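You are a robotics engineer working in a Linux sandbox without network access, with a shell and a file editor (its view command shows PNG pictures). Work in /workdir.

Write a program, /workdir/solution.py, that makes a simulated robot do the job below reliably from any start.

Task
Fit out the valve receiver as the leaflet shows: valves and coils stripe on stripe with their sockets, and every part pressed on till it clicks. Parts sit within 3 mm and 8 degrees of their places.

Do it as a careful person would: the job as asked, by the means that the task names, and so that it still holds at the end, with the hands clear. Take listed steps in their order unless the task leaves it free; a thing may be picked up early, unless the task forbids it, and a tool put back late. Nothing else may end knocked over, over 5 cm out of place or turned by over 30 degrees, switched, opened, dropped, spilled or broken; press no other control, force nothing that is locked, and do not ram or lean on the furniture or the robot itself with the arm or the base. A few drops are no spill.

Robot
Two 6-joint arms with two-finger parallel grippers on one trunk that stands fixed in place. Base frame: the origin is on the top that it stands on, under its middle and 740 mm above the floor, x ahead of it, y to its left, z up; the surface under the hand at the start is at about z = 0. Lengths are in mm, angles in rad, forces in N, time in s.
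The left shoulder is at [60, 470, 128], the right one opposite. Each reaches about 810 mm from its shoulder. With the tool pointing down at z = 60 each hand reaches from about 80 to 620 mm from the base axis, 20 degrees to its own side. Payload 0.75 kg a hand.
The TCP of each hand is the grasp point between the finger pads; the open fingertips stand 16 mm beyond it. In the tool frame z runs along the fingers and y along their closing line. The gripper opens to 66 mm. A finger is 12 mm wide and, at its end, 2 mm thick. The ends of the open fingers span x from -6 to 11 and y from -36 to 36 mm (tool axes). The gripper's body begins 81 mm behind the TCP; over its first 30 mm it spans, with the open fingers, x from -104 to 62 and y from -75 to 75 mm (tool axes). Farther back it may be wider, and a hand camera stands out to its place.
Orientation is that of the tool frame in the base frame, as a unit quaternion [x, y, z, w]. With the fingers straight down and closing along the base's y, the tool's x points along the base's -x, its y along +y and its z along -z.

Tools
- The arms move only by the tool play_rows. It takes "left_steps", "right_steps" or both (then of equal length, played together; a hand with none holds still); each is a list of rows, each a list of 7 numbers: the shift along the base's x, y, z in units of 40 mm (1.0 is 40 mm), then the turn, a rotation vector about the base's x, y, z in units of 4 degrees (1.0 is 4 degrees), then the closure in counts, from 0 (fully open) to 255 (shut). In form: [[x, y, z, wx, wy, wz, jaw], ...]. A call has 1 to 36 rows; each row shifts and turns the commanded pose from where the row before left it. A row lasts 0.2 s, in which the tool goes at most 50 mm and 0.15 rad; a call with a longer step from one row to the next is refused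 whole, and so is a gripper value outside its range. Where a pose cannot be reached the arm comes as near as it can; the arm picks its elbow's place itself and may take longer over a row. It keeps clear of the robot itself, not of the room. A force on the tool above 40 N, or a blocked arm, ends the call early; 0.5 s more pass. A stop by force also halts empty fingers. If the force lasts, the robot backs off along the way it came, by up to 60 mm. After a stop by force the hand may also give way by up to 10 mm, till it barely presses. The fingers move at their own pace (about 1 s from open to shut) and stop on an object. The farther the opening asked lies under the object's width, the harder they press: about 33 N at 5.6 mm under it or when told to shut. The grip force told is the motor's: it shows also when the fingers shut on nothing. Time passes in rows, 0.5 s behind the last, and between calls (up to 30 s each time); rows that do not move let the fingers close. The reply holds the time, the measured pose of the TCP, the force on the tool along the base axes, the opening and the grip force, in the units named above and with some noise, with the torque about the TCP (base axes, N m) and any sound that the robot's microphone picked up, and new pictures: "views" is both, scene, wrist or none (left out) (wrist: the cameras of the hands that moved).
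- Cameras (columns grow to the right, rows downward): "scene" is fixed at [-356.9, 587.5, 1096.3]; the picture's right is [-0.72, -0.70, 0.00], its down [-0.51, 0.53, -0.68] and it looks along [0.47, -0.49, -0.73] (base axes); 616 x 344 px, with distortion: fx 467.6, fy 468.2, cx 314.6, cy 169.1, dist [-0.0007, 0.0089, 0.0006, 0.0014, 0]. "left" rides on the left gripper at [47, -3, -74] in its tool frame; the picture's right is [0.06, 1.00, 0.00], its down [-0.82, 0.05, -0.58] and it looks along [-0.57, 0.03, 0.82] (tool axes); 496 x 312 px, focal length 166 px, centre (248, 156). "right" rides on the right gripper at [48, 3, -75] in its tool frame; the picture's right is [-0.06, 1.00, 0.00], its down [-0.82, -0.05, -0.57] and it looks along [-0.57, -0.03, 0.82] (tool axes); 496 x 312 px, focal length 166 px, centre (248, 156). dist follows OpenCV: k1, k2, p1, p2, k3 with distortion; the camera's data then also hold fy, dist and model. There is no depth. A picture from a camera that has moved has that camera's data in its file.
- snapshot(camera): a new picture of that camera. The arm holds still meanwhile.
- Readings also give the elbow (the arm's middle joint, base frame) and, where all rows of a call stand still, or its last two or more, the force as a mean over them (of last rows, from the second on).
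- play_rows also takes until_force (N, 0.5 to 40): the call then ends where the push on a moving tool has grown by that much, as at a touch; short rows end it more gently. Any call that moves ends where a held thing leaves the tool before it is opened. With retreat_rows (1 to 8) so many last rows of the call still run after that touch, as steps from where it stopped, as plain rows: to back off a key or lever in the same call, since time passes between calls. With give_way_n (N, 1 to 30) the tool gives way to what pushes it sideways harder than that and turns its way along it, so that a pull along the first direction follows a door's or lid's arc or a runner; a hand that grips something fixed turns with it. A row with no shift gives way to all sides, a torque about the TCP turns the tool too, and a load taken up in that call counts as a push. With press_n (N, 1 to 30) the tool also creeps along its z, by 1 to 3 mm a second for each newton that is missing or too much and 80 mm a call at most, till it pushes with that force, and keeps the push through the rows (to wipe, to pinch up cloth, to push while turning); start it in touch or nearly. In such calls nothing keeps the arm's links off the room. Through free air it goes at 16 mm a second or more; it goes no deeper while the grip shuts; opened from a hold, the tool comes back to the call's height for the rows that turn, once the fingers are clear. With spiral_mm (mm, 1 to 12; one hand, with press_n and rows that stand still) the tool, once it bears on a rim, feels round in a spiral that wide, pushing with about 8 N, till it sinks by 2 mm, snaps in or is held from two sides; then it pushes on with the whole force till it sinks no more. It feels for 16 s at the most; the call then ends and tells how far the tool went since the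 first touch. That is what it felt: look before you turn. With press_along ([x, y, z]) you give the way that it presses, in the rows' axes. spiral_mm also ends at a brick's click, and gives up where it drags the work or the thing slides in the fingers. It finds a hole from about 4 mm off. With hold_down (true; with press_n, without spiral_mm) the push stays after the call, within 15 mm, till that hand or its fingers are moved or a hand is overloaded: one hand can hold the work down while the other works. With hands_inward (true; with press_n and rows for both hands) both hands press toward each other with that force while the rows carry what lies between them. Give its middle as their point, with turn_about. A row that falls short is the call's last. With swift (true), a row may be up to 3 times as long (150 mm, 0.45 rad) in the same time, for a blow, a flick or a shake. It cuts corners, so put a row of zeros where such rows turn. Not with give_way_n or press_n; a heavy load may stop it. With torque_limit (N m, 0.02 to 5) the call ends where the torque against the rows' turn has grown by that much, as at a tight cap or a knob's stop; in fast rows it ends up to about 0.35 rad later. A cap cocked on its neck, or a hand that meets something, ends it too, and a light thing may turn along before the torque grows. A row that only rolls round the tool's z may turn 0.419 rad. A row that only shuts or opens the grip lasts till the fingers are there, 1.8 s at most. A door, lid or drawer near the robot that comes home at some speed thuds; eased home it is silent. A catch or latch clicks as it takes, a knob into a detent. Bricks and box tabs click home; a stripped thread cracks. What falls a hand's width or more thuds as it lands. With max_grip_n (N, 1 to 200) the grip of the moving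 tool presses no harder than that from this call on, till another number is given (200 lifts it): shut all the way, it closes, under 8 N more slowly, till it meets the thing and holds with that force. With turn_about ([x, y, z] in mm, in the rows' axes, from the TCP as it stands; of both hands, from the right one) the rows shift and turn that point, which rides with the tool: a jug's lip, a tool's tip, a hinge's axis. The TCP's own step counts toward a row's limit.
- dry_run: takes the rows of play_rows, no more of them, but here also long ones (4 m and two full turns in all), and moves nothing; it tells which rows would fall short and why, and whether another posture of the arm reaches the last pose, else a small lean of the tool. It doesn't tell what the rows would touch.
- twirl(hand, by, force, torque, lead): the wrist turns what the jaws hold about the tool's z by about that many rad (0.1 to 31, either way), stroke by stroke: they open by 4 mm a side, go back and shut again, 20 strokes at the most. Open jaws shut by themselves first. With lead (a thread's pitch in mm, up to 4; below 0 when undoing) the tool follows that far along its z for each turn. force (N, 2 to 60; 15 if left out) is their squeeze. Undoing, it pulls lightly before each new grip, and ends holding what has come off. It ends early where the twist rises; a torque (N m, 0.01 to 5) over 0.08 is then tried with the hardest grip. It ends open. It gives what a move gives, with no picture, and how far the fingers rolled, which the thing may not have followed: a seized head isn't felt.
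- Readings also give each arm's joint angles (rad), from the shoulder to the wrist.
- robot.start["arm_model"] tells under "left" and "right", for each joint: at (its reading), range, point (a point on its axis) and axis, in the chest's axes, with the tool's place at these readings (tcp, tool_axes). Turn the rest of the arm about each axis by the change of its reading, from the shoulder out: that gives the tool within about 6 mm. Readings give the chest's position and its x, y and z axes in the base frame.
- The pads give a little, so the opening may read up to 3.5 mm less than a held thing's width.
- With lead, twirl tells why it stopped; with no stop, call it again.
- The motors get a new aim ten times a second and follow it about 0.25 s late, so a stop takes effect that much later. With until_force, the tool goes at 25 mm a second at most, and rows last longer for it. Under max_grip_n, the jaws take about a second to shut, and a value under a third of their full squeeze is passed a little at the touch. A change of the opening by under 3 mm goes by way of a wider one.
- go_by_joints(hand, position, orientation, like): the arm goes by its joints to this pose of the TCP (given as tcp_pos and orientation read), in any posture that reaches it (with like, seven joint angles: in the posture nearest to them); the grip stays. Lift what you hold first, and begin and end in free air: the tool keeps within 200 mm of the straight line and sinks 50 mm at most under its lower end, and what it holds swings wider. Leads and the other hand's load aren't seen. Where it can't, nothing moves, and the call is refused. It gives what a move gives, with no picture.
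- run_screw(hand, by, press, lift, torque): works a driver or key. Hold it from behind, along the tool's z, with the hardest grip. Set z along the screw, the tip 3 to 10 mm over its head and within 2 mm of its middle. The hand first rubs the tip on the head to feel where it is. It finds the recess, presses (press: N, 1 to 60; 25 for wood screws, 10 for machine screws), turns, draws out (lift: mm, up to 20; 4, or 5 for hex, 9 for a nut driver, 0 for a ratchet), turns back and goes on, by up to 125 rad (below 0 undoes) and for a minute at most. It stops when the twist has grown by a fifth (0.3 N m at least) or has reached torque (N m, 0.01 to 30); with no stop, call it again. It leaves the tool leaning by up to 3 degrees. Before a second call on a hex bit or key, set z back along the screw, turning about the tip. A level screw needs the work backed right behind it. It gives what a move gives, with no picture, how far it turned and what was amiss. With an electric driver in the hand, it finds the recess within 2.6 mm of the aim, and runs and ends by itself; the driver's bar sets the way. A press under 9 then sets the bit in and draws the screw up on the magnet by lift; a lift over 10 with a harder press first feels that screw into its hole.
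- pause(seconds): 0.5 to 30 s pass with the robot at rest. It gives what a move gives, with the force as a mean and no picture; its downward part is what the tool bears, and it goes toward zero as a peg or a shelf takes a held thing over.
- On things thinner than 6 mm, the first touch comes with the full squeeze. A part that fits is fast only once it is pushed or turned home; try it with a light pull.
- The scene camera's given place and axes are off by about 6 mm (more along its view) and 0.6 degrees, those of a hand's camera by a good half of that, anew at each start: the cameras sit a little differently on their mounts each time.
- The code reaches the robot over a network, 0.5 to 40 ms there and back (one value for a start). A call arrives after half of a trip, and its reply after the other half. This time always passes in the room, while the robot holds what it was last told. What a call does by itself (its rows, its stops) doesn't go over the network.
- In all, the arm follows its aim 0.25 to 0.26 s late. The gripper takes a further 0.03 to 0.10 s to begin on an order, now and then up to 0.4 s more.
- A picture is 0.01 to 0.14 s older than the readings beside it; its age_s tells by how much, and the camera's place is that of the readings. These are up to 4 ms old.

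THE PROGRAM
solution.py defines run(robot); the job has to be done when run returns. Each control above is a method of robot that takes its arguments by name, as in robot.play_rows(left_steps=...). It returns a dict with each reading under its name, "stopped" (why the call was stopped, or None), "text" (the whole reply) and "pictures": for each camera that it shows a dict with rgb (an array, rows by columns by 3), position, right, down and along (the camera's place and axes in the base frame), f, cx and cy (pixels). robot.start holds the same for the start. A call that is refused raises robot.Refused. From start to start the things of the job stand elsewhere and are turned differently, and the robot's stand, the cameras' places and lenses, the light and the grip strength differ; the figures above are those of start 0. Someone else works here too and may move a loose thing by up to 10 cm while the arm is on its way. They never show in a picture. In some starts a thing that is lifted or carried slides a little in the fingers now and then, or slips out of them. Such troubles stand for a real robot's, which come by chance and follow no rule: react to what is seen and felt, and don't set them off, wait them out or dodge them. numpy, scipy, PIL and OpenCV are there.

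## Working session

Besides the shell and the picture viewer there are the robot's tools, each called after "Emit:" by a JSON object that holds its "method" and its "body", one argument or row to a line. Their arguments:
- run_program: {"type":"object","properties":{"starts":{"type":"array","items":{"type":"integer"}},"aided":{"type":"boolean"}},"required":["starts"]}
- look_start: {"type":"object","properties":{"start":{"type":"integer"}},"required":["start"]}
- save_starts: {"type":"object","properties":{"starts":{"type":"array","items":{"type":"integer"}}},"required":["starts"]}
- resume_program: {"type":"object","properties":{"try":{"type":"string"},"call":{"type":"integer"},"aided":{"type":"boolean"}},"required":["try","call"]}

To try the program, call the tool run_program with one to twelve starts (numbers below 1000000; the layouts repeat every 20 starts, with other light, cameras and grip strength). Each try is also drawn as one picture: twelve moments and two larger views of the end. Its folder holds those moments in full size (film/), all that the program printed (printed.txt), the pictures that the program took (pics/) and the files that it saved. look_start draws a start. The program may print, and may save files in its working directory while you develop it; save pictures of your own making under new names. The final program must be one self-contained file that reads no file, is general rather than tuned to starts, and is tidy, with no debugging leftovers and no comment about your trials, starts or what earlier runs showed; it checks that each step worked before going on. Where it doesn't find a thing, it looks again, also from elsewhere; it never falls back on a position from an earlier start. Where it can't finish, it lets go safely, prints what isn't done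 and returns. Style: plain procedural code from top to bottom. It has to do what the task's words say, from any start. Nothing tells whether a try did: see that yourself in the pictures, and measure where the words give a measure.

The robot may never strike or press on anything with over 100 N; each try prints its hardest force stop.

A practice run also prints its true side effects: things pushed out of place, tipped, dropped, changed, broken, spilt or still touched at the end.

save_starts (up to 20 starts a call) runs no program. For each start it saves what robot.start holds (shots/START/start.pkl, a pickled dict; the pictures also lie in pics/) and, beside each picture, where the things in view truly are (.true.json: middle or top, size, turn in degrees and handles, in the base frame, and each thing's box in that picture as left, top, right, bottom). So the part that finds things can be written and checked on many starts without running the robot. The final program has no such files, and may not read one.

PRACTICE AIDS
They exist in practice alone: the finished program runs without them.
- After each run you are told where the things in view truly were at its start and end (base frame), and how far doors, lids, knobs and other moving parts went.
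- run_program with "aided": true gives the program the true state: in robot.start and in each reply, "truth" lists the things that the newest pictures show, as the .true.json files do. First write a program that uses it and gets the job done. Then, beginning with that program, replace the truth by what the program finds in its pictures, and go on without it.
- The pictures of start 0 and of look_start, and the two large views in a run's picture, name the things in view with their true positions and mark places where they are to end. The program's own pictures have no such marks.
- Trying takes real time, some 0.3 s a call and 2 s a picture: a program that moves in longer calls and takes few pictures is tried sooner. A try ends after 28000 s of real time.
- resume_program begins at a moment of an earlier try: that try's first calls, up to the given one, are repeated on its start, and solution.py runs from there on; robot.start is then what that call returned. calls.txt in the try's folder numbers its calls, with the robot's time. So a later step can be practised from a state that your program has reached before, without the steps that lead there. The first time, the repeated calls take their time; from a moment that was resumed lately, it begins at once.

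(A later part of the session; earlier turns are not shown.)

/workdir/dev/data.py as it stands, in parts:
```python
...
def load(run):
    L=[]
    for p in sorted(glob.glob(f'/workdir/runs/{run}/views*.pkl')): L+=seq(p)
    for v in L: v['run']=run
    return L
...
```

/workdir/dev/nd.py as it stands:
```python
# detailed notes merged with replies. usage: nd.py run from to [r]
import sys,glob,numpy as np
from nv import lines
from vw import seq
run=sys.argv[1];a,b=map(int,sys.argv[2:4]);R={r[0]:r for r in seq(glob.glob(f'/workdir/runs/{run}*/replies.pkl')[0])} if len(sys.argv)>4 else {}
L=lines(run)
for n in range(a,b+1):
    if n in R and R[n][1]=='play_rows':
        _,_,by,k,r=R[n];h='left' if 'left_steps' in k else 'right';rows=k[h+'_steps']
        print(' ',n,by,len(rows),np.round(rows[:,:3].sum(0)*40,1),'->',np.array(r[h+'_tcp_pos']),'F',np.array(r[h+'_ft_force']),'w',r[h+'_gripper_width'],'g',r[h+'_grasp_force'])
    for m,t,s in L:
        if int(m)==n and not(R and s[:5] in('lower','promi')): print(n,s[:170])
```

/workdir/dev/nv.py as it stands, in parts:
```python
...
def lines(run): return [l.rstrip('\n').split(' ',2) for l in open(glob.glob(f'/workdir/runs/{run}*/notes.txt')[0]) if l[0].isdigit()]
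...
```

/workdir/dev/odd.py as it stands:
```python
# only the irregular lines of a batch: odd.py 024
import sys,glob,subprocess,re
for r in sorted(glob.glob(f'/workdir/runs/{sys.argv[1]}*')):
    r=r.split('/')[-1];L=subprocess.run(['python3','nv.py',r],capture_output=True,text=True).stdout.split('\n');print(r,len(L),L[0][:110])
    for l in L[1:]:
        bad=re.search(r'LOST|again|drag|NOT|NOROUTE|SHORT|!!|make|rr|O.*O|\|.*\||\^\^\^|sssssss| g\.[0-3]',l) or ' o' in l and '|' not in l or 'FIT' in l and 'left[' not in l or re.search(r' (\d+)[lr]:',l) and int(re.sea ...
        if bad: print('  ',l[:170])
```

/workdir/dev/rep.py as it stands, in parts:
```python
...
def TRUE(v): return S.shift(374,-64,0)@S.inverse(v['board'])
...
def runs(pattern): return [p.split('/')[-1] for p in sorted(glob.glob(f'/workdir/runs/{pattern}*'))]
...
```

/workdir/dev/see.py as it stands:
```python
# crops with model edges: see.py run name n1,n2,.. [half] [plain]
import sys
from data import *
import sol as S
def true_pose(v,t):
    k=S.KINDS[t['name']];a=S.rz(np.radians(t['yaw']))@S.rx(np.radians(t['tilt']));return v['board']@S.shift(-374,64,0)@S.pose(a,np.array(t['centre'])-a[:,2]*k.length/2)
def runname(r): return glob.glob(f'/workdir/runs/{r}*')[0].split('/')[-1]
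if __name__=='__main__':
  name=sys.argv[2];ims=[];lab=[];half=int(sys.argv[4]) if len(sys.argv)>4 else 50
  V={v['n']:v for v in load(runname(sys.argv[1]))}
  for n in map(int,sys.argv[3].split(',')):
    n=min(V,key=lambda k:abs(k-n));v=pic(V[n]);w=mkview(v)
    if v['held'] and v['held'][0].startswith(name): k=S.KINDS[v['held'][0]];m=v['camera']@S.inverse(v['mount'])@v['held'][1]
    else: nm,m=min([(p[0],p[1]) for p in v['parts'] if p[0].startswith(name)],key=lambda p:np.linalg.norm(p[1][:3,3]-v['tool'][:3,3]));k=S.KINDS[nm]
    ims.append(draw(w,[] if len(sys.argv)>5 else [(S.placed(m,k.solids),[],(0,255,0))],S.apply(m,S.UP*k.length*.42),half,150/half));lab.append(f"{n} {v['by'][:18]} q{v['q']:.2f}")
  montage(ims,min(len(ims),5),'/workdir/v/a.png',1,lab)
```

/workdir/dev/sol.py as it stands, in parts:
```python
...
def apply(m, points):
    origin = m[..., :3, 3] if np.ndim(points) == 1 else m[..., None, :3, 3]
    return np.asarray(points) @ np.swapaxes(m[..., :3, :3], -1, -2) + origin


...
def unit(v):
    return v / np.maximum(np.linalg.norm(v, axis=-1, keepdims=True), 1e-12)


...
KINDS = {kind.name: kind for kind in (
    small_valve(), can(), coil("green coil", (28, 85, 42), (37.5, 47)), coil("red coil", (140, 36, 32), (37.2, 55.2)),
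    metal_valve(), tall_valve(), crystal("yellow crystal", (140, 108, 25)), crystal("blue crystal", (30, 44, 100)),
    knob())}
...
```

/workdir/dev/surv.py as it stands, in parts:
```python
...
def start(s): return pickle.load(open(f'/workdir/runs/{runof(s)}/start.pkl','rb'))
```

Emit:
{"method": "run_program", "body": {
  "starts": [100,101,102,103,104,105],
  "aided": true
}}

```text
start 100: the program ran to its end; ended at 9 s after 4 calls; force stops 0; side effects: none; picture: runs/026_start100/film.png
truly, at the start (base frame, mm): small valve middle [541.0, 170.0, 21.0], turned -74.0 degrees; small valve middle [228.0, -11.0, 24.0], turned -87.0 degrees; tall valve middle [420.0, -369.0, 24.0], turned 71.0 degrees; black metal valve middle [176.0, -260.0, 42.0], turned 109.0 degrees; red coil middle [419.0, -251.0, 25.0], turned -31.0 degrees; green coil middle [514.0, -135.0, 24.0], turned 57.0 degrees; blue crystal middle [250.0, -278.0, 14.0], turned -48.0 degrees; yellow crystal middle [559.0, -398.0, 5.0], turned -17.0 degrees; screening can middle [292.0, 202.0, 56.0], turned 109.0 degrees; fluted knob middle [235.0, 78.0, 20.0], turned 1.0 degrees; screening can middle [162.0, 135.0, 20.0], turned 98.0 degrees; fluted knob middle [504.0, 44.0, 20.0], turned -80.0 degrees; receiver chassis middle [374.0, -64.0, 65.0], turned -90.0 degrees; blue work board middle [374.0, -64.0, 13.0], turned -90.0 degrees; green t-shirt middle [329.0, -518.0, 42.0], its own corners (two of the hem, then the upper outer ends) [[293.0, -397.0, 2.0], [195.0, -551.0, 11.0], [266.0, -576.0, 11.0], [343.0, -464.0, 1.0]], the middle of its top edge [277.0, -623.0, 8.0], 12% lying open; receiver leaflet middle [668.0, -28.0, 133.0], turned -90.0 degrees
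truly, at the end (base frame, mm): small valve middle [541.0, 170.0, 21.0], turned -74.0 degrees; small valve middle [228.0, -11.0, 24.0], turned -87.0 degrees; tall valve middle [420.0, -369.0, 24.0], turned 71.0 degrees; black metal valve middle [176.0, -260.0, 42.0], turned 109.0 degrees; red coil middle [419.0, -251.0, 25.0], turned -31.0 degrees; green coil middle [514.0, -135.0, 24.0], turned 57.0 degrees; blue crystal middle [250.0, -278.0, 14.0], turned -48.0 degrees; yellow crystal middle [559.0, -398.0, 5.0], turned -17.0 degrees; screening can middle [292.0, 202.0, 56.0], turned 109.0 degrees; fluted knob middle [235.0, 78.0, 20.0], turned 1.0 degrees; screening can middle [162.0, 135.0, 20.0], turned 98.0 degrees; fluted knob middle [504.0, 44.0, 20.0], turned -80.0 degrees; green t-shirt middle [329.0, -518.0, 42.0], its own corners (two of the hem, then the upper outer ends) [[293.0, -397.0, 2.0], [195.0, -551.0, 11.0], [266.0, -576.0, 11.0], [343.0, -464.0, 1.0]], the middle of its top edge [277.0, -623.0, 8.0], 12% lying open; receiver chassis middle [374.0, -64.0, 65.0], turned -90.0 degrees; blue work board middle [374.0, -64.0, 13.0], turned -90.0 degrees; receiver leaflet middle [668.0, -28.0, 133.0], turned -90.0 degrees
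Not fitted: small valve, small valve, screening can, screening can, red coil, green coil, tall valve, black metal valve, yellow crystal, blue crystal, fluted knob, fluted knob
real 18 cpu 8 calls 4 views 0 seated 0

start 101: the program ran to its end; ended at 1019 s after 582 calls; force stops 0; side effects: none; picture: runs/026_start101/film.png
truly, at the start (base frame, mm): small valve middle [254.0, 83.0, 24.0], turned -163.0 degrees; small valve middle [282.0, 146.0, 24.0], turned -111.0 degrees; tall valve middle [419.0, -324.0, 29.0], turned 42.0 degrees; black metal valve middle [233.0, -111.0, 24.0], turned -130.0 degrees; red coil middle [474.0, -382.0, 40.0], turned -101.0 degrees; green coil middle [195.0, -249.0, 40.0], turned -41.0 degrees; blue crystal middle [504.0, -21.0, 14.0], turned -68.0 degrees; yellow crystal middle [183.0, -316.0, 5.0], turned -11.0 degrees; screening can middle [347.0, 158.0, 56.0], turned 175.0 degrees; fluted knob middle [151.0, -67.0, 11.0], turned -149.0 degrees; screening can middle [127.0, 180.0, 47.0], turned 157.0 degrees; fluted knob middle [501.0, 37.0, 20.0], turned 146.0 degrees; receiver chassis middle [374.0, -64.0, 65.0], turned -90.0 degrees; blue work board middle [374.0, -64.0, 13.0], turned -90.0 degrees; green t-shirt middle [329.0, -518.0, 42.0], its own corners (two of the hem, then the upper outer ends) [[293.0, -397.0, 2.0], [195.0, -551.0, 11.0], [266.0, -576.0, 11.0], [343.0, -464.0, 1.0]], the middle of its top edge [277.0, -623.0, 8.0], 12% lying open; receiver leaflet middle [652.0, -91.0, 133.0], turned -89.0 degrees
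truly, at the end (base frame, mm): tall valve middle [372.0, -50.0, 117.0], turned -91.0 degrees; black metal valve middle [366.0, -120.0, 103.0], turned -90.0 degrees; red coil middle [432.0, -12.0, 101.0], turned -89.0 degrees; green coil middle [374.0, 20.0, 101.0], turned -90.0 degrees; blue crystal middle [312.0, -24.0, 81.0], turned 90.0 degrees; yellow crystal middle [312.0, -80.0, 81.0], turned -93.0 degrees; screening can middle [432.0, 52.0, 106.0], turned -158.0 degrees; fluted knob middle [316.0, 48.0, 76.0], turned -104.0 degrees; screening can middle [432.0, -76.0, 106.0], turned 113.0 degrees; fluted knob middle [316.0, -164.0, 76.0], turned 159.0 degrees; orange t-shirt middle [278.0, 398.0, 51.0], its own corners (two of the hem, then the upper outer ends) [[279.0, 484.0, 1.0], [250.0, 446.0, 2.0], [187.0, 320.0, 1.0], [207.0, 464.0, 1.0]], the middle of its top edge [241.0, 344.0, 77.0], 11% lying open; green t-shirt middle [329.0, -517.0, 42.0], its own corners (two of the hem, then the upper outer ends) [[293.0, -397.0, 2.0], [195.0, -551.0, 11.0], [266.0, -576.0, 11.0], [343.0, -464.0, 1.0]], the middle of its top edge [277.0, -623.0, 8.0], 12% lying open; grey caddy middle [319.0, 688.0, 21.0], turned -90.0 degrees; folded blue t-shirt middle [582.0, 387.0, 29.0], turned -89.0 degrees; folded blue t-shirt middle [588.0, 394.0, 10.0], turned -91.0 degrees; receiver chassis middle [374.0, -64.0, 65.0], turned -90.0 degrees
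Every part is pressed home.
real 999 cpu 155 calls 582 views 121 seated 12

start 102: the program ran to its end; ended at 1178 s after 628 calls; force stops 0; side effects: none; picture: runs/026_start102/film.png
truly, at the start (base frame, mm): small valve middle [305.0, 188.0, 24.0], turned 71.0 degrees; small valve middle [227.0, 119.0, 24.0], turned 104.0 degrees; tall valve middle [512.0, -55.0, 30.0], turned 97.0 degrees; black metal valve middle [176.0, -136.0, 42.0], turned -115.0 degrees; red coil middle [236.0, -180.0, 24.0], turned -88.0 degrees; green coil middle [420.0, -402.0, 16.0], turned 15.0 degrees; blue crystal middle [247.0, -80.0, 14.0], turned -46.0 degrees; yellow crystal middle [535.0, -301.0, 20.0], turned 95.0 degrees; screening can middle [472.0, 191.0, 56.0], turned -90.0 degrees; fluted knob middle [230.0, 54.0, 20.0], turned 1.0 degrees; screening can middle [406.0, 127.0, 56.0], turned 66.0 degrees; fluted knob middle [197.0, 221.0, 15.0], turned 13.0 degrees; receiver chassis middle [374.0, -64.0, 65.0], turned -90.0 degrees; blue work board middle [374.0, -64.0, 13.0], turned -90.0 degrees; orange t-shirt middle [278.0, 398.0, 51.0], its own corners (two of the hem, then the upper outer ends) [[279.0, 484.0, 1.0], [250.0, 446.0, 2.0], [187.0, 320.0, 1.0], [207.0, 464.0, 1.0]], the middle of its top edge [241.0, 344.0, 77.0], 11% lying open; receiver leaflet middle [656.0, -56.0, 133.0], turned -89.0 degrees
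truly, at the end (base frame, mm): tall valve middle [372.0, -50.0, 117.0], turned -90.0 degrees; black metal valve middle [366.0, -120.0, 103.0], turned -90.0 degrees; red coil middle [432.0, -12.0, 101.0], turned -89.0 degrees; green coil middle [374.0, 20.0, 101.0], turned -90.0 degrees; blue crystal middle [312.0, -24.0, 81.0], turned 88.0 degrees; yellow crystal middle [312.0, -80.0, 81.0], turned -89.0 degrees; screening can middle [432.0, 52.0, 106.0], turned -69.0 degrees; fluted knob middle [316.0, 48.0, 76.0], turned 15.0 degrees; screening can middle [432.0, -76.0, 106.0], turned -174.0 degrees; fluted knob middle [316.0, -164.0, 76.0], turned 174.0 degrees; orange t-shirt middle [278.0, 398.0, 51.0], its own corners (two of the hem, then the upper outer ends) [[279.0, 484.0, 1.0], [250.0, 446.0, 2.0], [187.0, 320.0, 1.0], [207.0, 464.0, 1.0]], the middle of its top edge [241.0, 344.0, 77.0], 11% lying open; green t-shirt middle [330.0, -516.0, 40.0], its own corners (two of the hem, then the upper outer ends) [[293.0, -397.0, 2.0], [194.0, -550.0, 11.0], [266.0, -576.0, 11.0], [341.0, -465.0, 1.0]], the middle of its top edge [278.0, -623.0, 7.0], 12% lying open; grey caddy middle [319.0, 688.0, 21.0], turned -90.0 degrees; folded blue t-shirt middle [582.0, 387.0, 29.0], turned -89.0 degrees; folded blue t-shirt middle [588.0, 394.0, 10.0], turned -91.0 degrees; receiver chassis middle [374.0, -64.0, 65.0], turned -90.0 degrees
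Every part is pressed home.
real 1200 cpu 204 calls 628 views 136 seated 12

start 103: the program ran to its end; ended at 1206 s after 634 calls; force stops 0; side effects: none; picture: runs/026_start103/film.png
truly, at the start (base frame, mm): small valve middle [267.0, 129.0, 24.0], turned -82.0 degrees; small valve middle [204.0, -5.0, 21.0], turned 79.0 degrees; tall valve middle [237.0, -411.0, 22.0], turned 115.0 degrees; black metal valve middle [496.0, -404.0, 42.0], turned 119.0 degrees; red coil middle [480.0, -252.0, 52.0], turned 154.0 degrees; green coil middle [327.0, -324.0, 25.0], turned 29.0 degrees; blue crystal middle [192.0, -119.0, 5.0], turned 179.0 degrees; yellow crystal middle [531.0, -252.0, 14.0], turned -140.0 degrees; screening can middle [508.0, 53.0, 56.0], turned 168.0 degrees; fluted knob middle [85.0, 167.0, 11.0], turned 66.0 degrees; screening can middle [515.0, -119.0, 56.0], turned 148.0 degrees; fluted knob middle [553.0, 176.0, 11.0], turned -96.0 degrees; receiver chassis middle [374.0, -64.0, 65.0], turned -90.0 degrees; blue work board middle [374.0, -64.0, 13.0], turned -90.0 degrees; orange t-shirt middle [278.0, 398.0, 51.0], its own corners (two of the hem, then the upper outer ends) [[279.0, 484.0, 1.0], [250.0, 446.0, 2.0], [187.0, 320.0, 1.0], [208.0, 464.0, 1.0]], the middle of its top edge [241.0, 344.0, 77.0], 11% lying open; green t-shirt middle [328.0, -518.0, 42.0], its own corners (two of the hem, then the upper outer ends) [[291.0, -397.0, 3.0], [195.0, -551.0, 11.0], [265.0, -576.0, 11.0], [342.0, -465.0, 1.0]], the middle of its top edge [277.0, -623.0, 8.0], 12% lying open
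truly, at the end (base frame, mm): tall valve middle [370.0, -51.0, 117.0], turned -89.0 degrees; black metal valve middle [364.0, -121.0, 103.0], turned -90.0 degrees; red coil middle [430.0, -13.0, 101.0], turned -90.0 degrees; green coil middle [373.0, 19.0, 101.0], turned -89.0 degrees; blue crystal middle [310.0, -25.0, 81.0], turned 90.0 degrees; yellow crystal middle [310.0, -81.0, 81.0], turned 90.0 degrees; screening can middle [431.0, 51.0, 106.0], turned -142.0 degrees; fluted knob middle [315.0, 47.0, 76.0], turned 95.0 degrees; screening can middle [430.0, -77.0, 106.0], turned 158.0 degrees; fluted knob middle [314.0, -165.0, 76.0], turned -142.0 degrees; orange t-shirt middle [278.0, 398.0, 51.0], its own corners (two of the hem, then the upper outer ends) [[279.0, 484.0, 1.0], [250.0, 446.0, 2.0], [187.0, 320.0, 1.0], [208.0, 464.0, 1.0]], the middle of its top edge [241.0, 344.0, 77.0], 11% lying open; green t-shirt middle [329.0, -517.0, 41.0], its own corners (two of the hem, then the upper outer ends) [[292.0, -397.0, 2.0], [195.0, -551.0, 11.0], [265.0, -576.0, 11.0], [342.0, -465.0, 1.0]], the middle of its top edge [277.0, -623.0, 8.0], 12% lying open; grey caddy middle [319.0, 688.0, 21.0], turned -90.0 degrees; folded blue t-shirt middle [583.0, 387.0, 29.0], turned -89.0 degrees; folded blue t-shirt middle [588.0, 393.0, 10.0], turned -91.0 degrees; receiver chassis middle [372.0, -65.0, 65.0], turned -90.0 degrees
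Every part is pressed home.
real 1187 cpu 200 calls 634 views 144 seated 12

start 104: the program ran to its end; ended at 1490 s after 792 calls; force stops 0; side effects: none; picture: runs/026_start104/film.png
truly, at the start (base frame, mm): small valve middle [233.0, 54.0, 24.0], turned 134.0 degrees; small valve middle [211.0, 121.0, 23.0], turned -105.0 degrees; tall valve middle [284.0, -348.0, 30.0], turned -162.0 degrees; black metal valve middle [526.0, -50.0, 24.0], turned -26.0 degrees; red coil middle [512.0, -383.0, 40.0], turned 18.0 degrees; green coil middle [219.0, -268.0, 25.0], turned -58.0 degrees; blue crystal middle [228.0, -20.0, 14.0], turned 99.0 degrees; yellow crystal middle [247.0, -92.0, 14.0], turned 148.0 degrees; screening can middle [496.0, 174.0, 56.0], turned -73.0 degrees; fluted knob middle [160.0, -77.0, 11.0], turned -72.0 degrees; screening can middle [512.0, 45.0, 56.0], turned 179.0 degrees; fluted knob middle [206.0, 207.0, 16.0], turned 144.0 degrees; receiver chassis middle [374.0, -64.0, 65.0], turned -90.0 degrees; blue work board middle [374.0, -64.0, 13.0], turned -90.0 degrees; green t-shirt middle [328.0, -518.0, 42.0], its own corners (two of the hem, then the upper outer ends) [[292.0, -397.0, 2.0], [195.0, -551.0, 11.0], [265.0, -576.0, 11.0], [342.0, -465.0, 1.0]], the middle of its top edge [277.0, -623.0, 8.0], 12% lying open; receiver leaflet middle [668.0, -89.0, 133.0], turned -89.0 degrees
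truly, at the end (base frame, mm): tall valve middle [372.0, -50.0, 117.0], turned -89.0 degrees; black metal valve middle [366.0, -120.0, 103.0], turned -88.0 degrees; red coil middle [432.0, -12.0, 101.0], turned -90.0 degrees; green coil middle [374.0, 20.0, 101.0], turned -89.0 degrees; blue crystal middle [312.0, -24.0, 81.0], turned 91.0 degrees; yellow crystal middle [312.0, -80.0, 81.0], turned 89.0 degrees; screening can middle [432.0, 52.0, 106.0], turned -67.0 degrees; fluted knob middle [316.0, 48.0, 76.0], turned -57.0 degrees; screening can middle [432.0, -76.0, 106.0], turned -106.0 degrees; fluted knob middle [316.0, -164.0, 76.0], turned 29.0 degrees; orange t-shirt middle [278.0, 398.0, 51.0], its own corners (two of the hem, then the upper outer ends) [[279.0, 484.0, 1.0], [250.0, 446.0, 2.0], [187.0, 320.0, 1.0], [208.0, 464.0, 1.0]], the middle of its top edge [241.0, 344.0, 77.0], 11% lying open; green t-shirt middle [329.0, -518.0, 42.0], its own corners (two of the hem, then the upper outer ends) [[292.0, -397.0, 2.0], [195.0, -551.0, 11.0], [265.0, -576.0, 11.0], [342.0, -465.0, 1.0]], the middle of its top edge [277.0, -623.0, 8.0], 12% lying open; folded blue t-shirt middle [583.0, 387.0, 29.0], turned -89.0 degrees; folded blue t-shirt middle [588.0, 393.0, 10.0], turned -91.0 degrees; receiver chassis middle [374.0, -64.0, 65.0], turned -90.0 degrees
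Every part is pressed home.
real 1404 cpu 253 calls 792 views 179 seated 12

start 105: the program ran to its end; ended at 1043 s after 593 calls; force stops 0; side effects: none; picture: runs/026_start105/film.png
truly, at the start (base frame, mm): small valve middle [255.0, 199.0, 24.0], turned -117.0 degrees; small valve middle [517.0, 62.0, 24.0], turned 95.0 degrees; tall valve middle [318.0, -303.0, 29.0], turned -12.0 degrees; black metal valve middle [184.0, -230.0, 42.0], turned 125.0 degrees; red coil middle [197.0, -54.0, 40.0], turned -178.0 degrees; green coil middle [522.0, -207.0, 24.0], turned -116.0 degrees; blue crystal middle [555.0, -398.0, 5.0], turned -9.0 degrees; yellow crystal middle [180.0, -150.0, 5.0], turned -90.0 degrees; screening can middle [434.0, 186.0, 56.0], turned 57.0 degrees; fluted knob middle [359.0, 280.0, 11.0], turned 86.0 degrees; screening can middle [163.0, 176.0, 47.0], turned 143.0 degrees; fluted knob middle [525.0, 171.0, 20.0], turned -112.0 degrees; receiver chassis middle [374.0, -64.0, 65.0], turned -90.0 degrees; blue work board middle [374.0, -64.0, 13.0], turned -90.0 degrees; receiver leaflet middle [659.0, -64.0, 133.0], turned -90.0 degrees; orange t-shirt middle [278.0, 398.0, 51.0], its own corners (two of the hem, then the upper outer ends) [[279.0, 484.0, 1.0], [250.0, 446.0, 2.0], [187.0, 320.0, 1.0], [208.0, 464.0, 1.0]], the middle of its top edge [241.0, 344.0, 77.0], 11% lying open
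truly, at the end (base frame, mm): tall valve middle [372.0, -50.0, 117.0], turned -88.0 degrees; black metal valve middle [366.0, -120.0, 103.0], turned -90.0 degrees; red coil middle [432.0, -12.0, 101.0], turned -89.0 degrees; green coil middle [374.0, 20.0, 101.0], turned -90.0 degrees; blue crystal middle [312.0, -24.0, 81.0], turned -90.0 degrees; yellow crystal middle [312.0, -80.0, 81.0], turned -89.0 degrees; screening can middle [432.0, 52.0, 106.0], turned 24.0 degrees; fluted knob middle [316.0, -164.0, 76.0], turned -65.0 degrees; screening can middle [432.0, -76.0, 106.0], turned 113.0 degrees; fluted knob middle [316.0, 48.0, 76.0], turned -141.0 degrees; orange t-shirt middle [278.0, 398.0, 51.0], its own corners (two of the hem, then the upper outer ends) [[279.0, 484.0, 1.0], [250.0, 446.0, 2.0], [187.0, 320.0, 1.0], [208.0, 464.0, 1.0]], the middle of its top edge [241.0, 344.0, 77.0], 11% lying open; green t-shirt middle [328.0, -518.0, 42.0], its own corners (two of the hem, then the upper outer ends) [[292.0, -397.0, 2.0], [195.0, -551.0, 11.0], [265.0, -576.0, 11.0], [342.0, -465.0, 1.0]], the middle of its top edge [277.0, -623.0, 8.0], 12% lying open; grey caddy middle [319.0, 688.0, 21.0], turned -90.0 degrees; folded blue t-shirt middle [583.0, 387.0, 29.0], turned -89.0 degrees; folded blue t-shirt middle [588.0, 393.0, 10.0], turned -91.0 degrees; receiver chassis middle [374.0, -64.0, 65.0], turned -90.0 degrees
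Every part is pressed home.
real 960 cpu 146 calls 593 views 129 seated 12
```

```bash
cd /workdir; cat runs/026_start100/notes.txt | cut -c1-200 | head -20; cat runs/026_start100/calls.txt | head; ls runs/026_start100 runs/026_start100/pics; cd dev; python3 odd.py 026 | cut -c1-190 | head -40
```

```text
1 4 no route 5 0 13 [-1.09 0.78 0.19 -0.00 2.20 -1.09] [-0.96 0.52 0.87 -0.04 1.72 0.80]
1 4 no route 3 0 13 [-1.09 0.78 0.19 -0.00 2.20 -1.09] [-0.96 0.52 0.87 -0.04 1.72 0.80]
1 4 no route 3 0 13 [-1.09 0.78 0.19 -0.00 2.20 -1.09] [-0.17 -0.41 1.88 -0.00 1.67 0.00]
1 4 no route 5 0 13 [-1.09 0.78 0.19 -0.00 2.20 -1.09] [-1.13 0.55 0.84 -0.12 1.40 0.33]
1 4 no route 3 0 13 [-1.09 0.78 0.19 -0.00 2.20 -1.09] [-1.13 0.55 0.84 -0.12 1.40 0.33]
1 4 no route 3 0 13 [-1.09 0.78 0.19 -0.00 2.20 -1.09] [-0.17 -0.41 1.88 -0.00 1.67 0.00]
1 4 no route 5 0 13 [-1.09 0.78 0.19 -0.00 2.20 -1.09] [-1.36 0.49 0.87 0.39 1.94 1.23]
1 4 no route 3 0 13 [-1.09 0.78 0.19 -0.00 2.20 -1.09] [-1.36 0.49 0.87 0.39 1.94 1.23]
1 4 no route 3 0 13 [-1.09 0.78 0.19 -0.00 2.20 -1.09] [-0.17 -0.41 1.88 -0.00 1.67 0.00]
1 4 no route 5 0 13 [-1.09 0.78 0.19 -0.00 2.20 -1.09] [-0.90 0.62 0.74 -0.10 1.43 0.28]
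1 4 no route 3 0 13 [-1.09 0.78 0.19 -0.00 2.20 -1.09] [-0.90 0.62 0.74 -0.10 1.43 0.28]
1 4 no route 3 0 13 [-1.09 0.78 0.19 -0.00 2.20 -1.09] [-0.17 -0.41 1.88 -0.00 1.67 0.00]
1 4 no route 5 0 13 [-1.09 0.78 0.19 -0.00 2.20 -1.09] [-1.26 0.26 1.20 0.04 1.31 -0.10]
1 4 no route 3 0 13 [-1.09 0.78 0.19 -0.00 2.20 -1.09] [-1.26 0.26 1.20 0.04 1.31 -0.10]
1 4 no route 3 0 13 [-1.09 0.78 0.19 -0.00 2.20 -1.09] [-0.17 -0.41 1.88 -0.00 1.67 0.00]
1 4 no route 5 0 13 [-1.09 0.78 0.19 -0.00 2.20 -1.09] [-0.17 -0.41 1.88 -0.00 1.67 0.00]
1 4 no route 3 0 13 [-1.09 0.78 0.19 -0.00 2.20 -1.09] [-0.17 -0.41 1.88 -0.00 1.67 0.00]
1 4 no route 3 0 13 [-1.09 0.78 0.19 -0.00 2.20 -1.09] [-0.17 -0.41 1.88 -0.00 1.67 0.00]
2 4 no route 5 0 13 [-1.09 0.78 0.19 -0.00 2.20 -1.09] [-0.96 0.52 0.87 -0.04 1.72 0.80]
2 4 no route 3 0 13 [-1.09 0.78 0.19 -0.00 2.20 -1.09] [-0.96 0.52 0.87 -0.04 1.72 0.80]
1 3.9 s play_rows
2 4.2 s snapshot
3 6.9 s snapshot
4 9.5 s snapshot
runs/026_start100:
calls.txt
film
film.png
heights.npy
notes.txt
pics
printed.txt
replies.pkl
solution.py

runs/026_start100/pics:
000_left.json
000_left.png
000_right.json
000_right.png
000_scene.json
000_scene.png
002_scene.json
002_scene.png
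003_scene.json
003_scene.png
004_scene.json
004_scene.png
026_start100 2  NOROUTE5,0,13 NOROUTE3,0,13 NOROUTE3,0,13 NOROUTE5,0,13 NOROUTE3,0,13 NOROUTE3,0,13 NOROUTE5,0,13 NOROUTE3,0,
026_start101 27  P49(0.95 0.89 0.84 0.83 0.81 0.76 0.76 0.71 0.91 0.88 0.74 0.62) P54(0.68) #early20
   494 blue cr 2r: NOROUTE5,13,13 NOROUTE3,13,13 . . o52ssl shut-0^ g |506 FIT2 NOROUTE5,13,12 NOROUTE3,13,12 g sslll!pO . left[0.9 -0.6 -1.6] #10
026_start102 34  P49(0.90 0.88 0.87 0.82 0.75 0.71 0.66 0.64 0.82 0.68 0.62 0.54) P57(0.82 0.64) P62(0.83) #early10
   276 red coi 30r: . . o42ssl shut-0^ g |288 ring24 g.35 ssllll down
   441 black m 3r: . . o65sll shut-1^ g |452 FIT6 g ssslllpppO!O . left[1.7 0.2 -3.1] #8
   478 LOST yellow crystal [553.9 -293.6 19.4] P489(0.58) P494(0.67)
   577 fluted  5l: .50 .54 o62slll shut-3^ g |589 FIT7 g ssllrrr g ssslllrrr g ssslllll!pO . left[4.0 -1.9 -2.2]
026_start103 37  P50(0.85 0.81 0.77 0.76 0.74 0.77 0.73 0.73 0.84 0.75 0.86 0.44) P60(0.48) P71(0.62) #0
   236 red coi 17r: . . o65ssll shut+2^^^^^ !!stopped in row 2 (right hand): the held thing l
   256 LOST red coil [479.1 -248.1 39.9] P267(0.73)
   269 red coi 17r: . . o65ssl shut+0^^^^^^^ g |290 ring21 g ssllll down
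   330 LOST green coil [312.9 -323.3 23.5] P341(0.73)
   474 black m 3r: . . o65ssll shut-1^ g |486 FIT3 g sllllppppO!O . left[4.0 1.4 -3.3] #8
   553 blue cr 13r: . . o27sll shut-0^ g |564 FIT8 NOROUTE5,13,0 g sll!lO .00 left[0.0 0.0 0.0] #10
   576 fluted  1l: NOROUTE5,0,13 . . o62ssl shut-3^ g |588 FIT1 g sssllllp!pO . left[0.6 -0.8 -1.7] #11
026_start104 37  P52(0.88 0.84 0.79 0.79 0.76 0.73 0.73 0.57 0.77 0.74 0.62 0.40) P69(0.66 0.66 0.53) P75(0.69) #early10
   77 black m 28r: . . o65sll shut-0^ g |88 ring18 g sslllrrr g NOTFREE g |102 ring21 g ssslllll down #0
   117 LOST small valve [217.8 119.5 22.7] P130(0.76)
   240 small v 2r: . . o62ssl shut-0^ g |251 ring11 g ssll g ssll g ssll g |271 ring15 g slll g sslll g ssll g |292 ring17 g slll g ssll g ssll g |312 ring33 g ssll g ssll g
   358 LOST small valve [164.1 -184.0 39.1] P369(0.74)
   466 LOST red coil [517.7 -385.4 40.0] P477(0.77)
   477 red coi 14r: .39 .41 o65ssll shut-1^ g.27 |489 FIT13 g sslll!pO . left[4.7 -0.5 -2.2] #5
   578 tall va 5r: .39 .44 o66ssl shut-0^ g.23 |590 FIT3 g sllll!pO .48 left[-0.7 -0.1 0.1] #7
   752 LOST fluted knob [211.6 204.8 16.7] P763(0.82)
026_start105 32  P49(0.98 0.90 0.89 0.86 0.83 0.80 0.71 0.67 0.93 0.85 0.91 0.65) #early10
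   330 green c 1l: . . o65ssll shut-2^ g |343 FIT1 g.38 sssllll!pO . left[0.7 0.0 -1.9] #6
   497 LOST blue crystal [564.4 -402.2 4.8] P508(0.94)
```

Emit:
{"method": "save_starts", "body": {
  "starts": [100]
}}

```text
shots/100: start.pkl, pics/000_scene.true.json, pics/000_right.true.json, pics/000_left.true.json
```

```bash
cd /workdir; python3 - <<'E'
import pickle,glob,numpy as np
np.set_printoptions(precision=2,suppress=True,linewidth=200)
for f in sorted(glob.glob('shots/*/start.pkl'),key=lambda f:int(f.split('/')[1])):
    s=pickle.load(open(f,'rb'))
    print(f.split('/')[1],np.round(s['left_tcp_pos']),np.array(s['left_joint angles'])[[0,1,3,5]],np.round(s['right_tcp_pos']),np.array(s['right_joint angles'])[[0,1,3,5]],np.round(s['chest position']))
E
```

```text
0 [286.  36. 249.] [1.09 0.56 0.69 1.92] [ 348. -231.  251.] [0.69 0.06 1.42 1.67] [ -0.   0. 128.]
1 [269. 104. 293.] [1.05 0.28 0.98 1.9 ] [ 288. -206.  296.] [ 0.86 -0.    1.35  1.81] [ -0.   0. 128.]
2 [334. 113. 272.] [0.92 0.38 0.9  1.88] [ 332. -120.  249.] [0.91 0.32 1.07 1.77] [  0.   0. 128.]
3 [340.  96. 249.] [0.93 0.43 0.89 1.83] [ 304. -179.  250.] [0.87 0.08 1.4  1.68] [  0.  -0. 128.]
4 [340.  92. 249.] [0.93 0.45 0.86 1.84] [ 290. -203.  276.] [ 0.86 -0.01  1.42  1.74] [  0.   0. 128.]
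5 [331. 120. 249.] [0.91 0.32 1.06 1.77] [ 308. -173.  250.] [0.88 0.1  1.37 1.68] [  0.   0. 128.]
6 [396. 469. 245.] [ 0.   -0.07  1.59  1.63] [ 305. -322.  251.] [ 0.54 -0.23  1.75  1.64] [  0.  -0. 128.]
7 [301. 470. 324.] [ 0.   -0.33  1.59  1.9 ] [ 271. -320.  355.] [ 0.62 -0.24  1.39  2.  ] [  0.  -0. 128.]
8 [397. 470. 295.] [ 0.   -0.04  1.4   1.8 ] [ 387. -407.  300.] [ 0.19 -0.05  1.39  1.82] [ -0.   0. 128.]
9 [345.  75. 249.] [0.95 0.55 0.7  1.91] [ 308. -172.  250.] [0.88 0.11 1.36 1.69] [ -0.   0. 128.]
10 [349.  50. 249.] [0.97 0.78 0.27 2.11] [ 376. -288.  250.] [0.52 0.03 1.46 1.67] [  0.   0. 128.]
11 [347.  65. 249.] [0.95 0.6  0.6  1.96] [ 341. -242.  251.] [0.68 0.02 1.47 1.67] [ -0.  -0. 128.]
12 [287.  22. 249.] [1.1  0.66 0.5  2.  ] [ 341. -306.  251.] [ 0.53 -0.1   1.61  1.64] [ -0.  -0. 128.]
13 [334. 114. 250.] [0.92 0.35 1.02 1.78] [ 290. -202.  307.] [0.86 0.02 1.28 1.85] [  0.  -0. 128.]
14 [347.  62. 249.] [0.96 0.62 0.56 1.97] [ 378. -324.  250.] [ 0.43 -0.02  1.52  1.66] [  0.   0. 128.]
15 [333. 116. 250.] [0.91 0.34 1.04 1.78] [ 302. -182.  250.] [0.87 0.07 1.41 1.68] [ -0.   0. 128.]
16 [396. 470. 266.] [ 0.   -0.06  1.51  1.7 ] [ 395. -342.  273.] [0.36 0.02 1.4  1.74] [ -0.  -0. 128.]
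17 [337. 105. 249.] [0.92 0.39 0.96 1.81] [ 314. -162.  283.] [0.88 0.17 1.17 1.82] [ -0.  -0. 128.]
18 [349.  55. 251.] [0.96 0.69 0.44 2.02] [ 350. -227.  250.] [0.7  0.08 1.4  1.68] [  0.   0. 128.]
19 [287.  34. 249.] [1.09 0.57 0.66 1.93] [ 341. -241.  251.] [0.68 0.02 1.47 1.67] [  0.   0. 128.]
100 [288.  30. 269.] [1.09 0.78 0.19 2.2 ] [ 314. -277.  316.] [ 0.65 -0.09  1.37  1.87] [  0.  -0. 128.]
```

View /workdir/runs/026_start100/pics/000_scene.png

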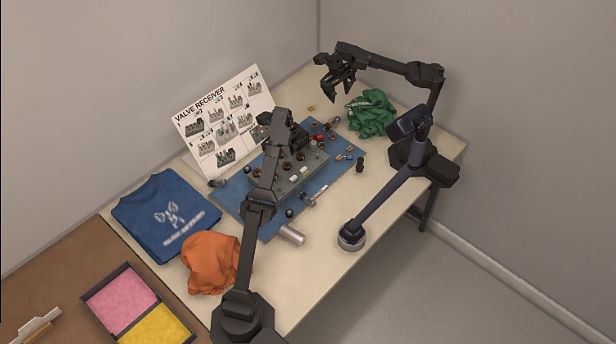

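Emit:
{"method": "save_starts", "body": {
  "starts": [200,210,212,214,218,219,220,230,232,234,238,239,240,250,252,258,260,270,278,290]
}}

```text
shots/200: start.pkl, pics/000_scene.true.json, pics/000_right.true.json, pics/000_left.true.json
shots/210: start.pkl, pics/000_scene.true.json, pics/000_right.true.json, pics/000_left.true.json
shots/212: start.pkl, pics/000_scene.true.json, pics/000_right.true.json, pics/000_left.true.json
shots/214: start.pkl, pics/000_scene.true.json, pics/000_right.true.json, pics/000_left.true.json
shots/218: start.pkl, pics/000_scene.true.json, pics/000_right.true.json, pics/000_left.true.json
shots/219: start.pkl, pics/000_scene.true.json, pics/000_right.true.json, pics/000_left.true.json
shots/220: start.pkl, pics/000_scene.true.json, pics/000_right.true.json, pics/000_left.true.json
shots/230: start.pkl, pics/000_scene.true.json, pics/000_right.true.json, pics/000_left.true.json
shots/232: start.pkl, pics/000_scene.true.json, pics/000_right.true.json, pics/000_left.true.json
shots/234: start.pkl, pics/000_scene.true.json, pics/000_right.true.json, pics/000_left.true.json
shots/238: start.pkl, pics/000_scene.true.json, pics/000_right.true.json, pics/000_left.true.json
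shots/239: start.pkl, pics/000_scene.true.json, pics/000_right.true.json, pics/000_left.true.json
shots/240: start.pkl, pics/000_scene.true.json, pics/000_right.true.json, pics/000_left.true.json
shots/250: start.pkl, pics/000_scene.true.json, pics/000_right.true.json, pics/000_left.true.json
shots/252: start.pkl, pics/000_scene.true.json, pics/000_right.true.json, pics/000_left.true.json
shots/258: start.pkl, pics/000_scene.true.json, pics/000_right.true.json, pics/000_left.true.json
shots/260: start.pkl, pics/000_scene.true.json, pics/000_right.true.json, pics/000_left.true.json
shots/270: start.pkl, pics/000_scene.true.json, pics/000_right.true.json, pics/000_left.true.json
shots/278: start.pkl, pics/000_scene.true.json, pics/000_right.true.json, pics/000_left.true.json
shots/290: start.pkl, pics/000_scene.true.json, pics/000_right.true.json, pics/000_left.true.json
```

```bash
cd /workdir/dev; python3 nd.py 026_start104 240 272 | cut -c1-150 | head -60; echo; python3 nd.py 026_start103 564 578 r | cut -c1-150 | head -40
```

```text
240 promise 0.65
240 seen [-0.7 -2.1 0.1] [-0.0 0.0 3.0] stripe 1.05 -0.09 0.81
240 choice small valve 1.78 right (375,-319,49 h17 l11 r0) 21.57
242 promise 0.59
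242 seen [0.4 0.8 -0.1] [0.0 -0.0 -2.0] stripe 1.83 0.46 0.81
244 promise 0.63
244 seen [0.1 0.4 -0.0] [-0.0 -0.0 -0.0] stripe 3.02 0.11 0.81
244 pick open 62.00 pose [374.8 -318.9 11.0] [-0.00 0.00 1.00]
245 swoop [4.3 1.8 13.0] [0.5 -0.4 -0.3] 2.60
246 swoop [-1.0 1.2 3.8] [0.3 -0.5 -0.0] 2.70
247 lower [-0.4 1.0 0.2] 0.30
248 shut 29.60 expected 30.00
249 lift [-4.7 -3.1 11.2] -7.70
251    true held [0.2 0.2 1.3] -57.00 1
251 share 0.58 0.52
251 grip 0.37 29.60 [0.1 -0.1 32.2] [0.30 0.02 -0.95] stripe 0.90 0.11
251 target 11.02 False [375.0 -318.0 11.0] [0.00 0.00 1.00]
253    true held [10.8 2.0 -6.9] -61.00 30
253 share 0.60 0.60
253 grip 0.39 29.60 [0.3 -0.1 31.7] [0.30 0.02 -0.95] stripe 0.27 120.00
253 line up (384,-315,41 h15 l-17 r1) True
254 swoop [3.1 2.2 12.1] [0.4 -0.2 0.3] 1.80
255 swoop [-0.0 -1.4 3.5] [-0.3 -0.2 -0.3] 2.00
256 lower [0.3 -1.0 12.9] -0.10
257 lower [1.5 0.2 10.5] 10.90
259    true held [10.6 2.5 -7.1] -61.00 32
259 share 0.50 0.50
259 grip 0.36 29.60 [0.5 -0.2 31.4] [0.30 0.02 -0.95] stripe 0.08 120.00
259 line up (384,-316,40 h14 l-17 r1) True
260 swoop [6.0 2.7 19.6] [0.8 -1.5 -0.1] 3.00
261 swoop [-0.2 -0.9 4.3] [0.2 -0.1 0.1] 1.60
262 lower [0.7 -1.0 13.2] 0.30
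263 lower [1.1 -1.0 11.8] 11.40
265    true held [11.4 2.0 -8.0] -61.00 32
265 share 0.56 0.56
265 grip 0.38 29.60 [0.5 -0.4 31.5] [0.30 0.03 -0.95] stripe 0.02 120.00
265 line up (384,-315,40 h15 l-17 r1) True
266 swoop [3.7 3.4 20.3] [0.3 -1.3 0.3] 2.50
267 swoop [-0.5 -0.5 2.0] [-0.1 0.0 0.1] 1.20
268 lower [0.8 -0.2 11.9] 2.30
269 lower [0.7 0.8 10.2] 11.10
271    true held [11.7 2.1 -7.8] -62.00 32
271 share 0.51 0.51
271 grip 0.38 29.60 [0.5 -0.3 31.4] [0.30 0.03 -0.95] stripe 0.01 120.00
271 target 14.84 False [375.0 -252.0 11.0] [0.00 0.00 1.00]

564    true held [-1.6 0.0 0.8] 179.00 90
564 share 0.73 0.73
564 grip 0.34 19.70 [28.4 -0.1 17.3] [-0.99 0.00 -0.14] stripe 0.00 0.00
564 target 7.75 True [298.0 -24.0 61.7] [0.00 0.00 1.00]
564 no route 5 13 0 [1.24 0.27 1.72 -0.05 1.29 -0.30] [1.47 0.59 1.68 -1.52 1.42 2.24]
  565 travel 27 [109.1  77.   23.8] -> [302.9 -27.5 117.3] F [-0.8  1.3  2.5] w 19.7 g 33.2
566    true held [-1.8 -0.7 -0.6] 90.00 1
566 share 0.62 0.62
566 grip 0.38 19.70 [28.5 0.4 17.3] [-0.99 -0.01 -0.14] stripe 0.00 0.00
566 line up (284,-24,91 h0 l82 r0) True
  567 swoop 7 [-1.8 -0.2 -7.2] -> [301.  -27.4 109.8] F [0.2 1.7 1.2] w 19.7 g 32.8
567 swoop [-0.2 0.4 7.6] [0.0 -0.0 0.1] 1.20
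  568 lower 3 [ 0.  0. -6.] -> [301.5 -27.5 103.6] F [-0.3 -0.6  2.3] w 19.7 g 32.8
  569 lower 3 [ 0.  0. -6.] -> [301.2 -28.1  97.7] F [-0.6  1.1  2.7] w 19.7 g 33.5
  570 lower 3 [ 0.   0.  -5.6] -> [301.4 -28.   93.8] F [-1.  -2.1  4.2] w 19.7 g 33.2
570 !! play_rows None snap
  571 rock 7 [0.3 0.8 3.1] -> [301.4 -27.9  93.8] F [-1.8 -3.7  5.1] w 19.7 g 32.9
  572 set_opening 2 [0. 0. 0.] -> [301.3 -28.1  93.5] F [ 0.3 -1.3  0.5] w 26.4 g 0.1
572 opened [0.2 -0.1 2.8] True
572 way out 39.40 [0.0 0.0 20.0]
  573 set_opening 2 [0. 0. 0.] -> [301.3 -28.1  93.6] F [ 0.6 -2.1  0.9] w 39.5 g 0.0
  574 slide 3 [ 0.3  1.3 35.2] -> [301.1 -28.  115.3] F [ 0.1  1.2 -3.5] w 39.5 g 0.0
  575 rise 6 [-3.00e+00 -1.00e-01  1.32e+02] -> [299.9 -24.3 246. ] F [ 0.3  0.4 -3.9] w 39.5 g 0.1
576 left [0.0 0.0 0.0] [0.0 0.0 0.0]
576 early 0 0
576 STEP 10 fluted knob
576 choice fluted knob 0.70 left (70,165,23 h-90 l12 r0) 7.07
576 no route 5 0 13 [1.48 0.39 1.55 -1.47 1.44 1.90] [0.16 -0.37 1.85 0.00 1.67 -0.02]
  577 travel 20 [  -0.9 -405.2    3.4] -> [ 301.7 -429.6  265.7] F [5.  0.  2.7] w 39.5 g 0.0
  578 travel 12 [-207.5 -238.5 -198.7] -> [ 95.9 196.8  72.8] F [ 0.3 -0.3  2. ] w 66.0 g 0.1
```

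```bash
cd /workdir/dev; cat > t_swing.py <<'E'
# in-hand views where the believed tilt (after the fit) is far from the truth, or the grip jumped
from rep import *
from nv import lines
import re
tot=0
for run in sum([runs(p) for p in sys.argv[1:]],[]):
    G={int(n):s for n,t,s in lines(run) if s.startswith('grip ')};SH={int(n):s for n,t,s in lines(run) if s.startswith('share ')};out=[]
    for v in load(run):
        if v['held'] and v['n'] in G and v['by'].startswith('check_grip'):
            a,b=re.findall(r'\[(.*?)\]',G[v['n']])[:2];p,ax=np.array(a.split(),float),S.unit(np.array(b.split(),float));name,g,_=v['held'];k=S.KINDS[name]
            T=[t for t in v['truth'] if t['name']==name];tot+=1
            if not T: continue
            m=TRUE(v)@v['tool'];c=S.apply(m,p+ax*k.length/2);c0=S.apply(m@g,S.UP*k.length/2);t=min(T,key=lambda t:np.linalg.norm(c-t['centre']))
            tilt=np.degrees(np.arccos((m[:3,:3]@ax)[2]));tilt0=np.degrees(np.arccos((m@g)[2,2].clip(-1,1)));jump=np.degrees(np.arccos(np.clip(ax@g[:3,2],-1,1)))
            e,e0=np.linalg.norm(c-t['centre']),np.linalg.norm(c0-t['centre'])
            if jump>9 or abs(tilt-t['tilt'])>9 or np.linalg.norm(c-c0)>6 or e>7: out.append('%d %s j%.0f tilt %.0f>%.0f/%d e %.0f>%.0f %s'%(v['n'],name[:7],jump,tilt0,tilt,t['tilt'],e0,e,SH[v['n']][6:]))
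    if out: print(run[4:],' | '.join(out[:5]),len(out))
print(tot)
E
python3 t_swing.py 022 023 024 025 026 | cut -c1-330 | head -40; cd ..; python3 - <<'E'
import pickle,glob,numpy as np
np.set_printoptions(precision=2,suppress=True,linewidth=200)
print([(f.split('/')[1],s['left_joint angles'][3],s['left_joint angles'][5],round(s['left_tcp_pos'][2]),s['right_joint angles'][3]) for f in sorted(glob.glob('shots/2??/start.pkl')) for s in [pickle.load(open(f,'rb'))]])
E
```

```text
start51 87 small v j12 tilt 89>89/88 e 4>1 0.50 0.23 | 155 small v j43 tilt 94>51/94 e 2>19 0.59 0.51 | 157 small v j0 tilt 1>1/44 e 18>19 0.45 0.45 3
start53 69 green c j25 tilt 92>67/93 e 2>9 0.58 0.45 | 71 green c j0 tilt 2>2/26 e 9>10 0.35 0.28 | 157 small v j16 tilt 83>85/85 e 8>2 0.66 0.23 | 357 green c j30 tilt 93>122/89 e 2>12 0.41 0.35 | 358 green c j0 tilt 123>122/89 e 12>12 0.40 0.40 6
start54 274 green c j12 tilt 89>77/87 e 2>4 0.32 0.27 1
start55 393 black m j3 tilt 101>103/106 e 6>11 0.60 0.53 | 395 black m j3 tilt 93>95/95 e 11>4 0.80 0.80 2
start56 258 red coi j0 tilt 75>75/69 e 10>10 0.27 0.15 | 261 red coi j30 tilt 0>30/15 e 10>18 0.30 0.19 | 301 red coi j10 tilt 100>91/90 e 4>1 0.46 0.38 3
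start59 168 small v j28 tilt 91>120/92 e 2>9 0.54 0.45 | 170 small v j0 tilt 91>91/63 e 9>9 0.38 0.38 2
start69 342 green c j13 tilt 2>13/1 e 2>8 0.34 0.29 | 350 green c j0 tilt 1>2/12 e 8>8 0.27 0.27 | 351 green c j0 tilt 1>2/12 e 8>8 0.28 0.28 | 354 green c j0 tilt 1>1/11 e 8>8 0.20 0.20 | 355 green c j0 tilt 1>1/11 e 8>8 0.17 0.17 8
start70 368 black m j9 tilt 3>8/4 e 1>7 0.62 0.55 | 369 black m j1 tilt 8>8/4 e 7>7 0.60 0.60 | 371 black m j1 tilt 3>2/11 e 7>7 0.65 0.65 | 377 black m j2 tilt 0>2/13 e 9>7 0.61 0.61 | 383 black m j1 tilt 0>1/13 e 8>7 0.58 0.58 7
start72 89 small v j13 tilt 94>99/92 e 5>2 0.45 0.27 1
start61 283 screeni j6 tilt 0>7/6 e 10>1 0.65 0.42 1
start62 99 small v j11 tilt 89>90/91 e 5>1 0.62 0.30 | 291 red coi j2 tilt 91>90/91 e 10>1 0.57 0.35 2
start64 71 black m j28 tilt 1>27/7 e 5>11 0.54 0.42 1
start79 103 tall va j7 tilt 76>82/77 e 8>8 0.28 0.28 | 105 tall va j13 tilt 90>77/82 e 9>4 0.37 0.22 | 410 tall va j2 tilt 0>3/1 e 6>2 0.62 0.30 3
start66 140 small v j9 tilt 1>10/10 e 1>2 0.65 0.65 | 144 small v j14 tilt 0>14/1 e 2>4 0.54 0.48 | 145 small v j3 tilt 14>17/0 e 4>6 0.62 0.62 | 147 small v j18 tilt 91>73/75 e 6>1 0.62 0.45 4
start67 442 black m j1 tilt 95>96/94 e 8>3 0.71 0.53 | 496 yellow  j174 tilt 89>91/88 e 7>17 0.31 0.12 | 497 yellow  j2 tilt 91>91/88 e 16>16 0.39 0.39 | 499 yellow  j0 tilt 89>89/91 e 17>17 0.45 0.45 4
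start81 202 small v j6 tilt 92>95/94 e 6>2 0.62 0.28 1
start102 96 small v j10 tilt 91>91/92 e 5>1 0.72 0.30 | 589 fluted  j9 tilt 9>19/20 e 2>5 0.75 0.57 2
start104 251 small v j30 tilt 0>30/1 e 1>13 0.58 0.52 | 253 small v j0 tilt 0>0/30 e 13>13 0.60 0.60 | 259 small v j0 tilt 0>0/32 e 13>13 0.50 0.50 | 265 small v j0 tilt 0>1/32 e 14>14 0.56 0.56 | 271 small v j0 tilt 0>1/32 e 14>14 0.51 0.51 21
1185
[('200', 0.469, 2.014, 249, 1.304), ('210', 0.827, 1.861, 249, 1.356), ('212', 0.522, 1.99, 249, 1.257), ('214', 0.508, 2.077, 289, 1.515), ('218', 0.682, 1.918, 249, 1.295), ('219', 0.421, 2.037, 248, 1.278), ('220', 0.637, 1.939, 248, 1.325), ('230', 0.696, 1.913, 249, 1.318), ('232', 0.501, 2.0, 249, 1.358), ('234', 0.602, 1.953, 249, 1.504), ('238', 0.304, 2.135, 264, 1.367), ('239', 1.501, 1.716, 270, 1.51), ('240', 0.475, 2.011, 249, 1.285), ('250', 0.494, 2.056, 276, 1.363), ('252', 0.557, 1.974, 249, 1.405), ('258', 0.606, 1.951, 249, 1.293), ('260', 0.616, 2.025, 286, 1.45), ('270', 0.841, 1.951, 294, 1.44), ('278', 0.789, 1.874, 249, 1.426), ('290', 0.71, 1.908, 249, 1.408)]
```

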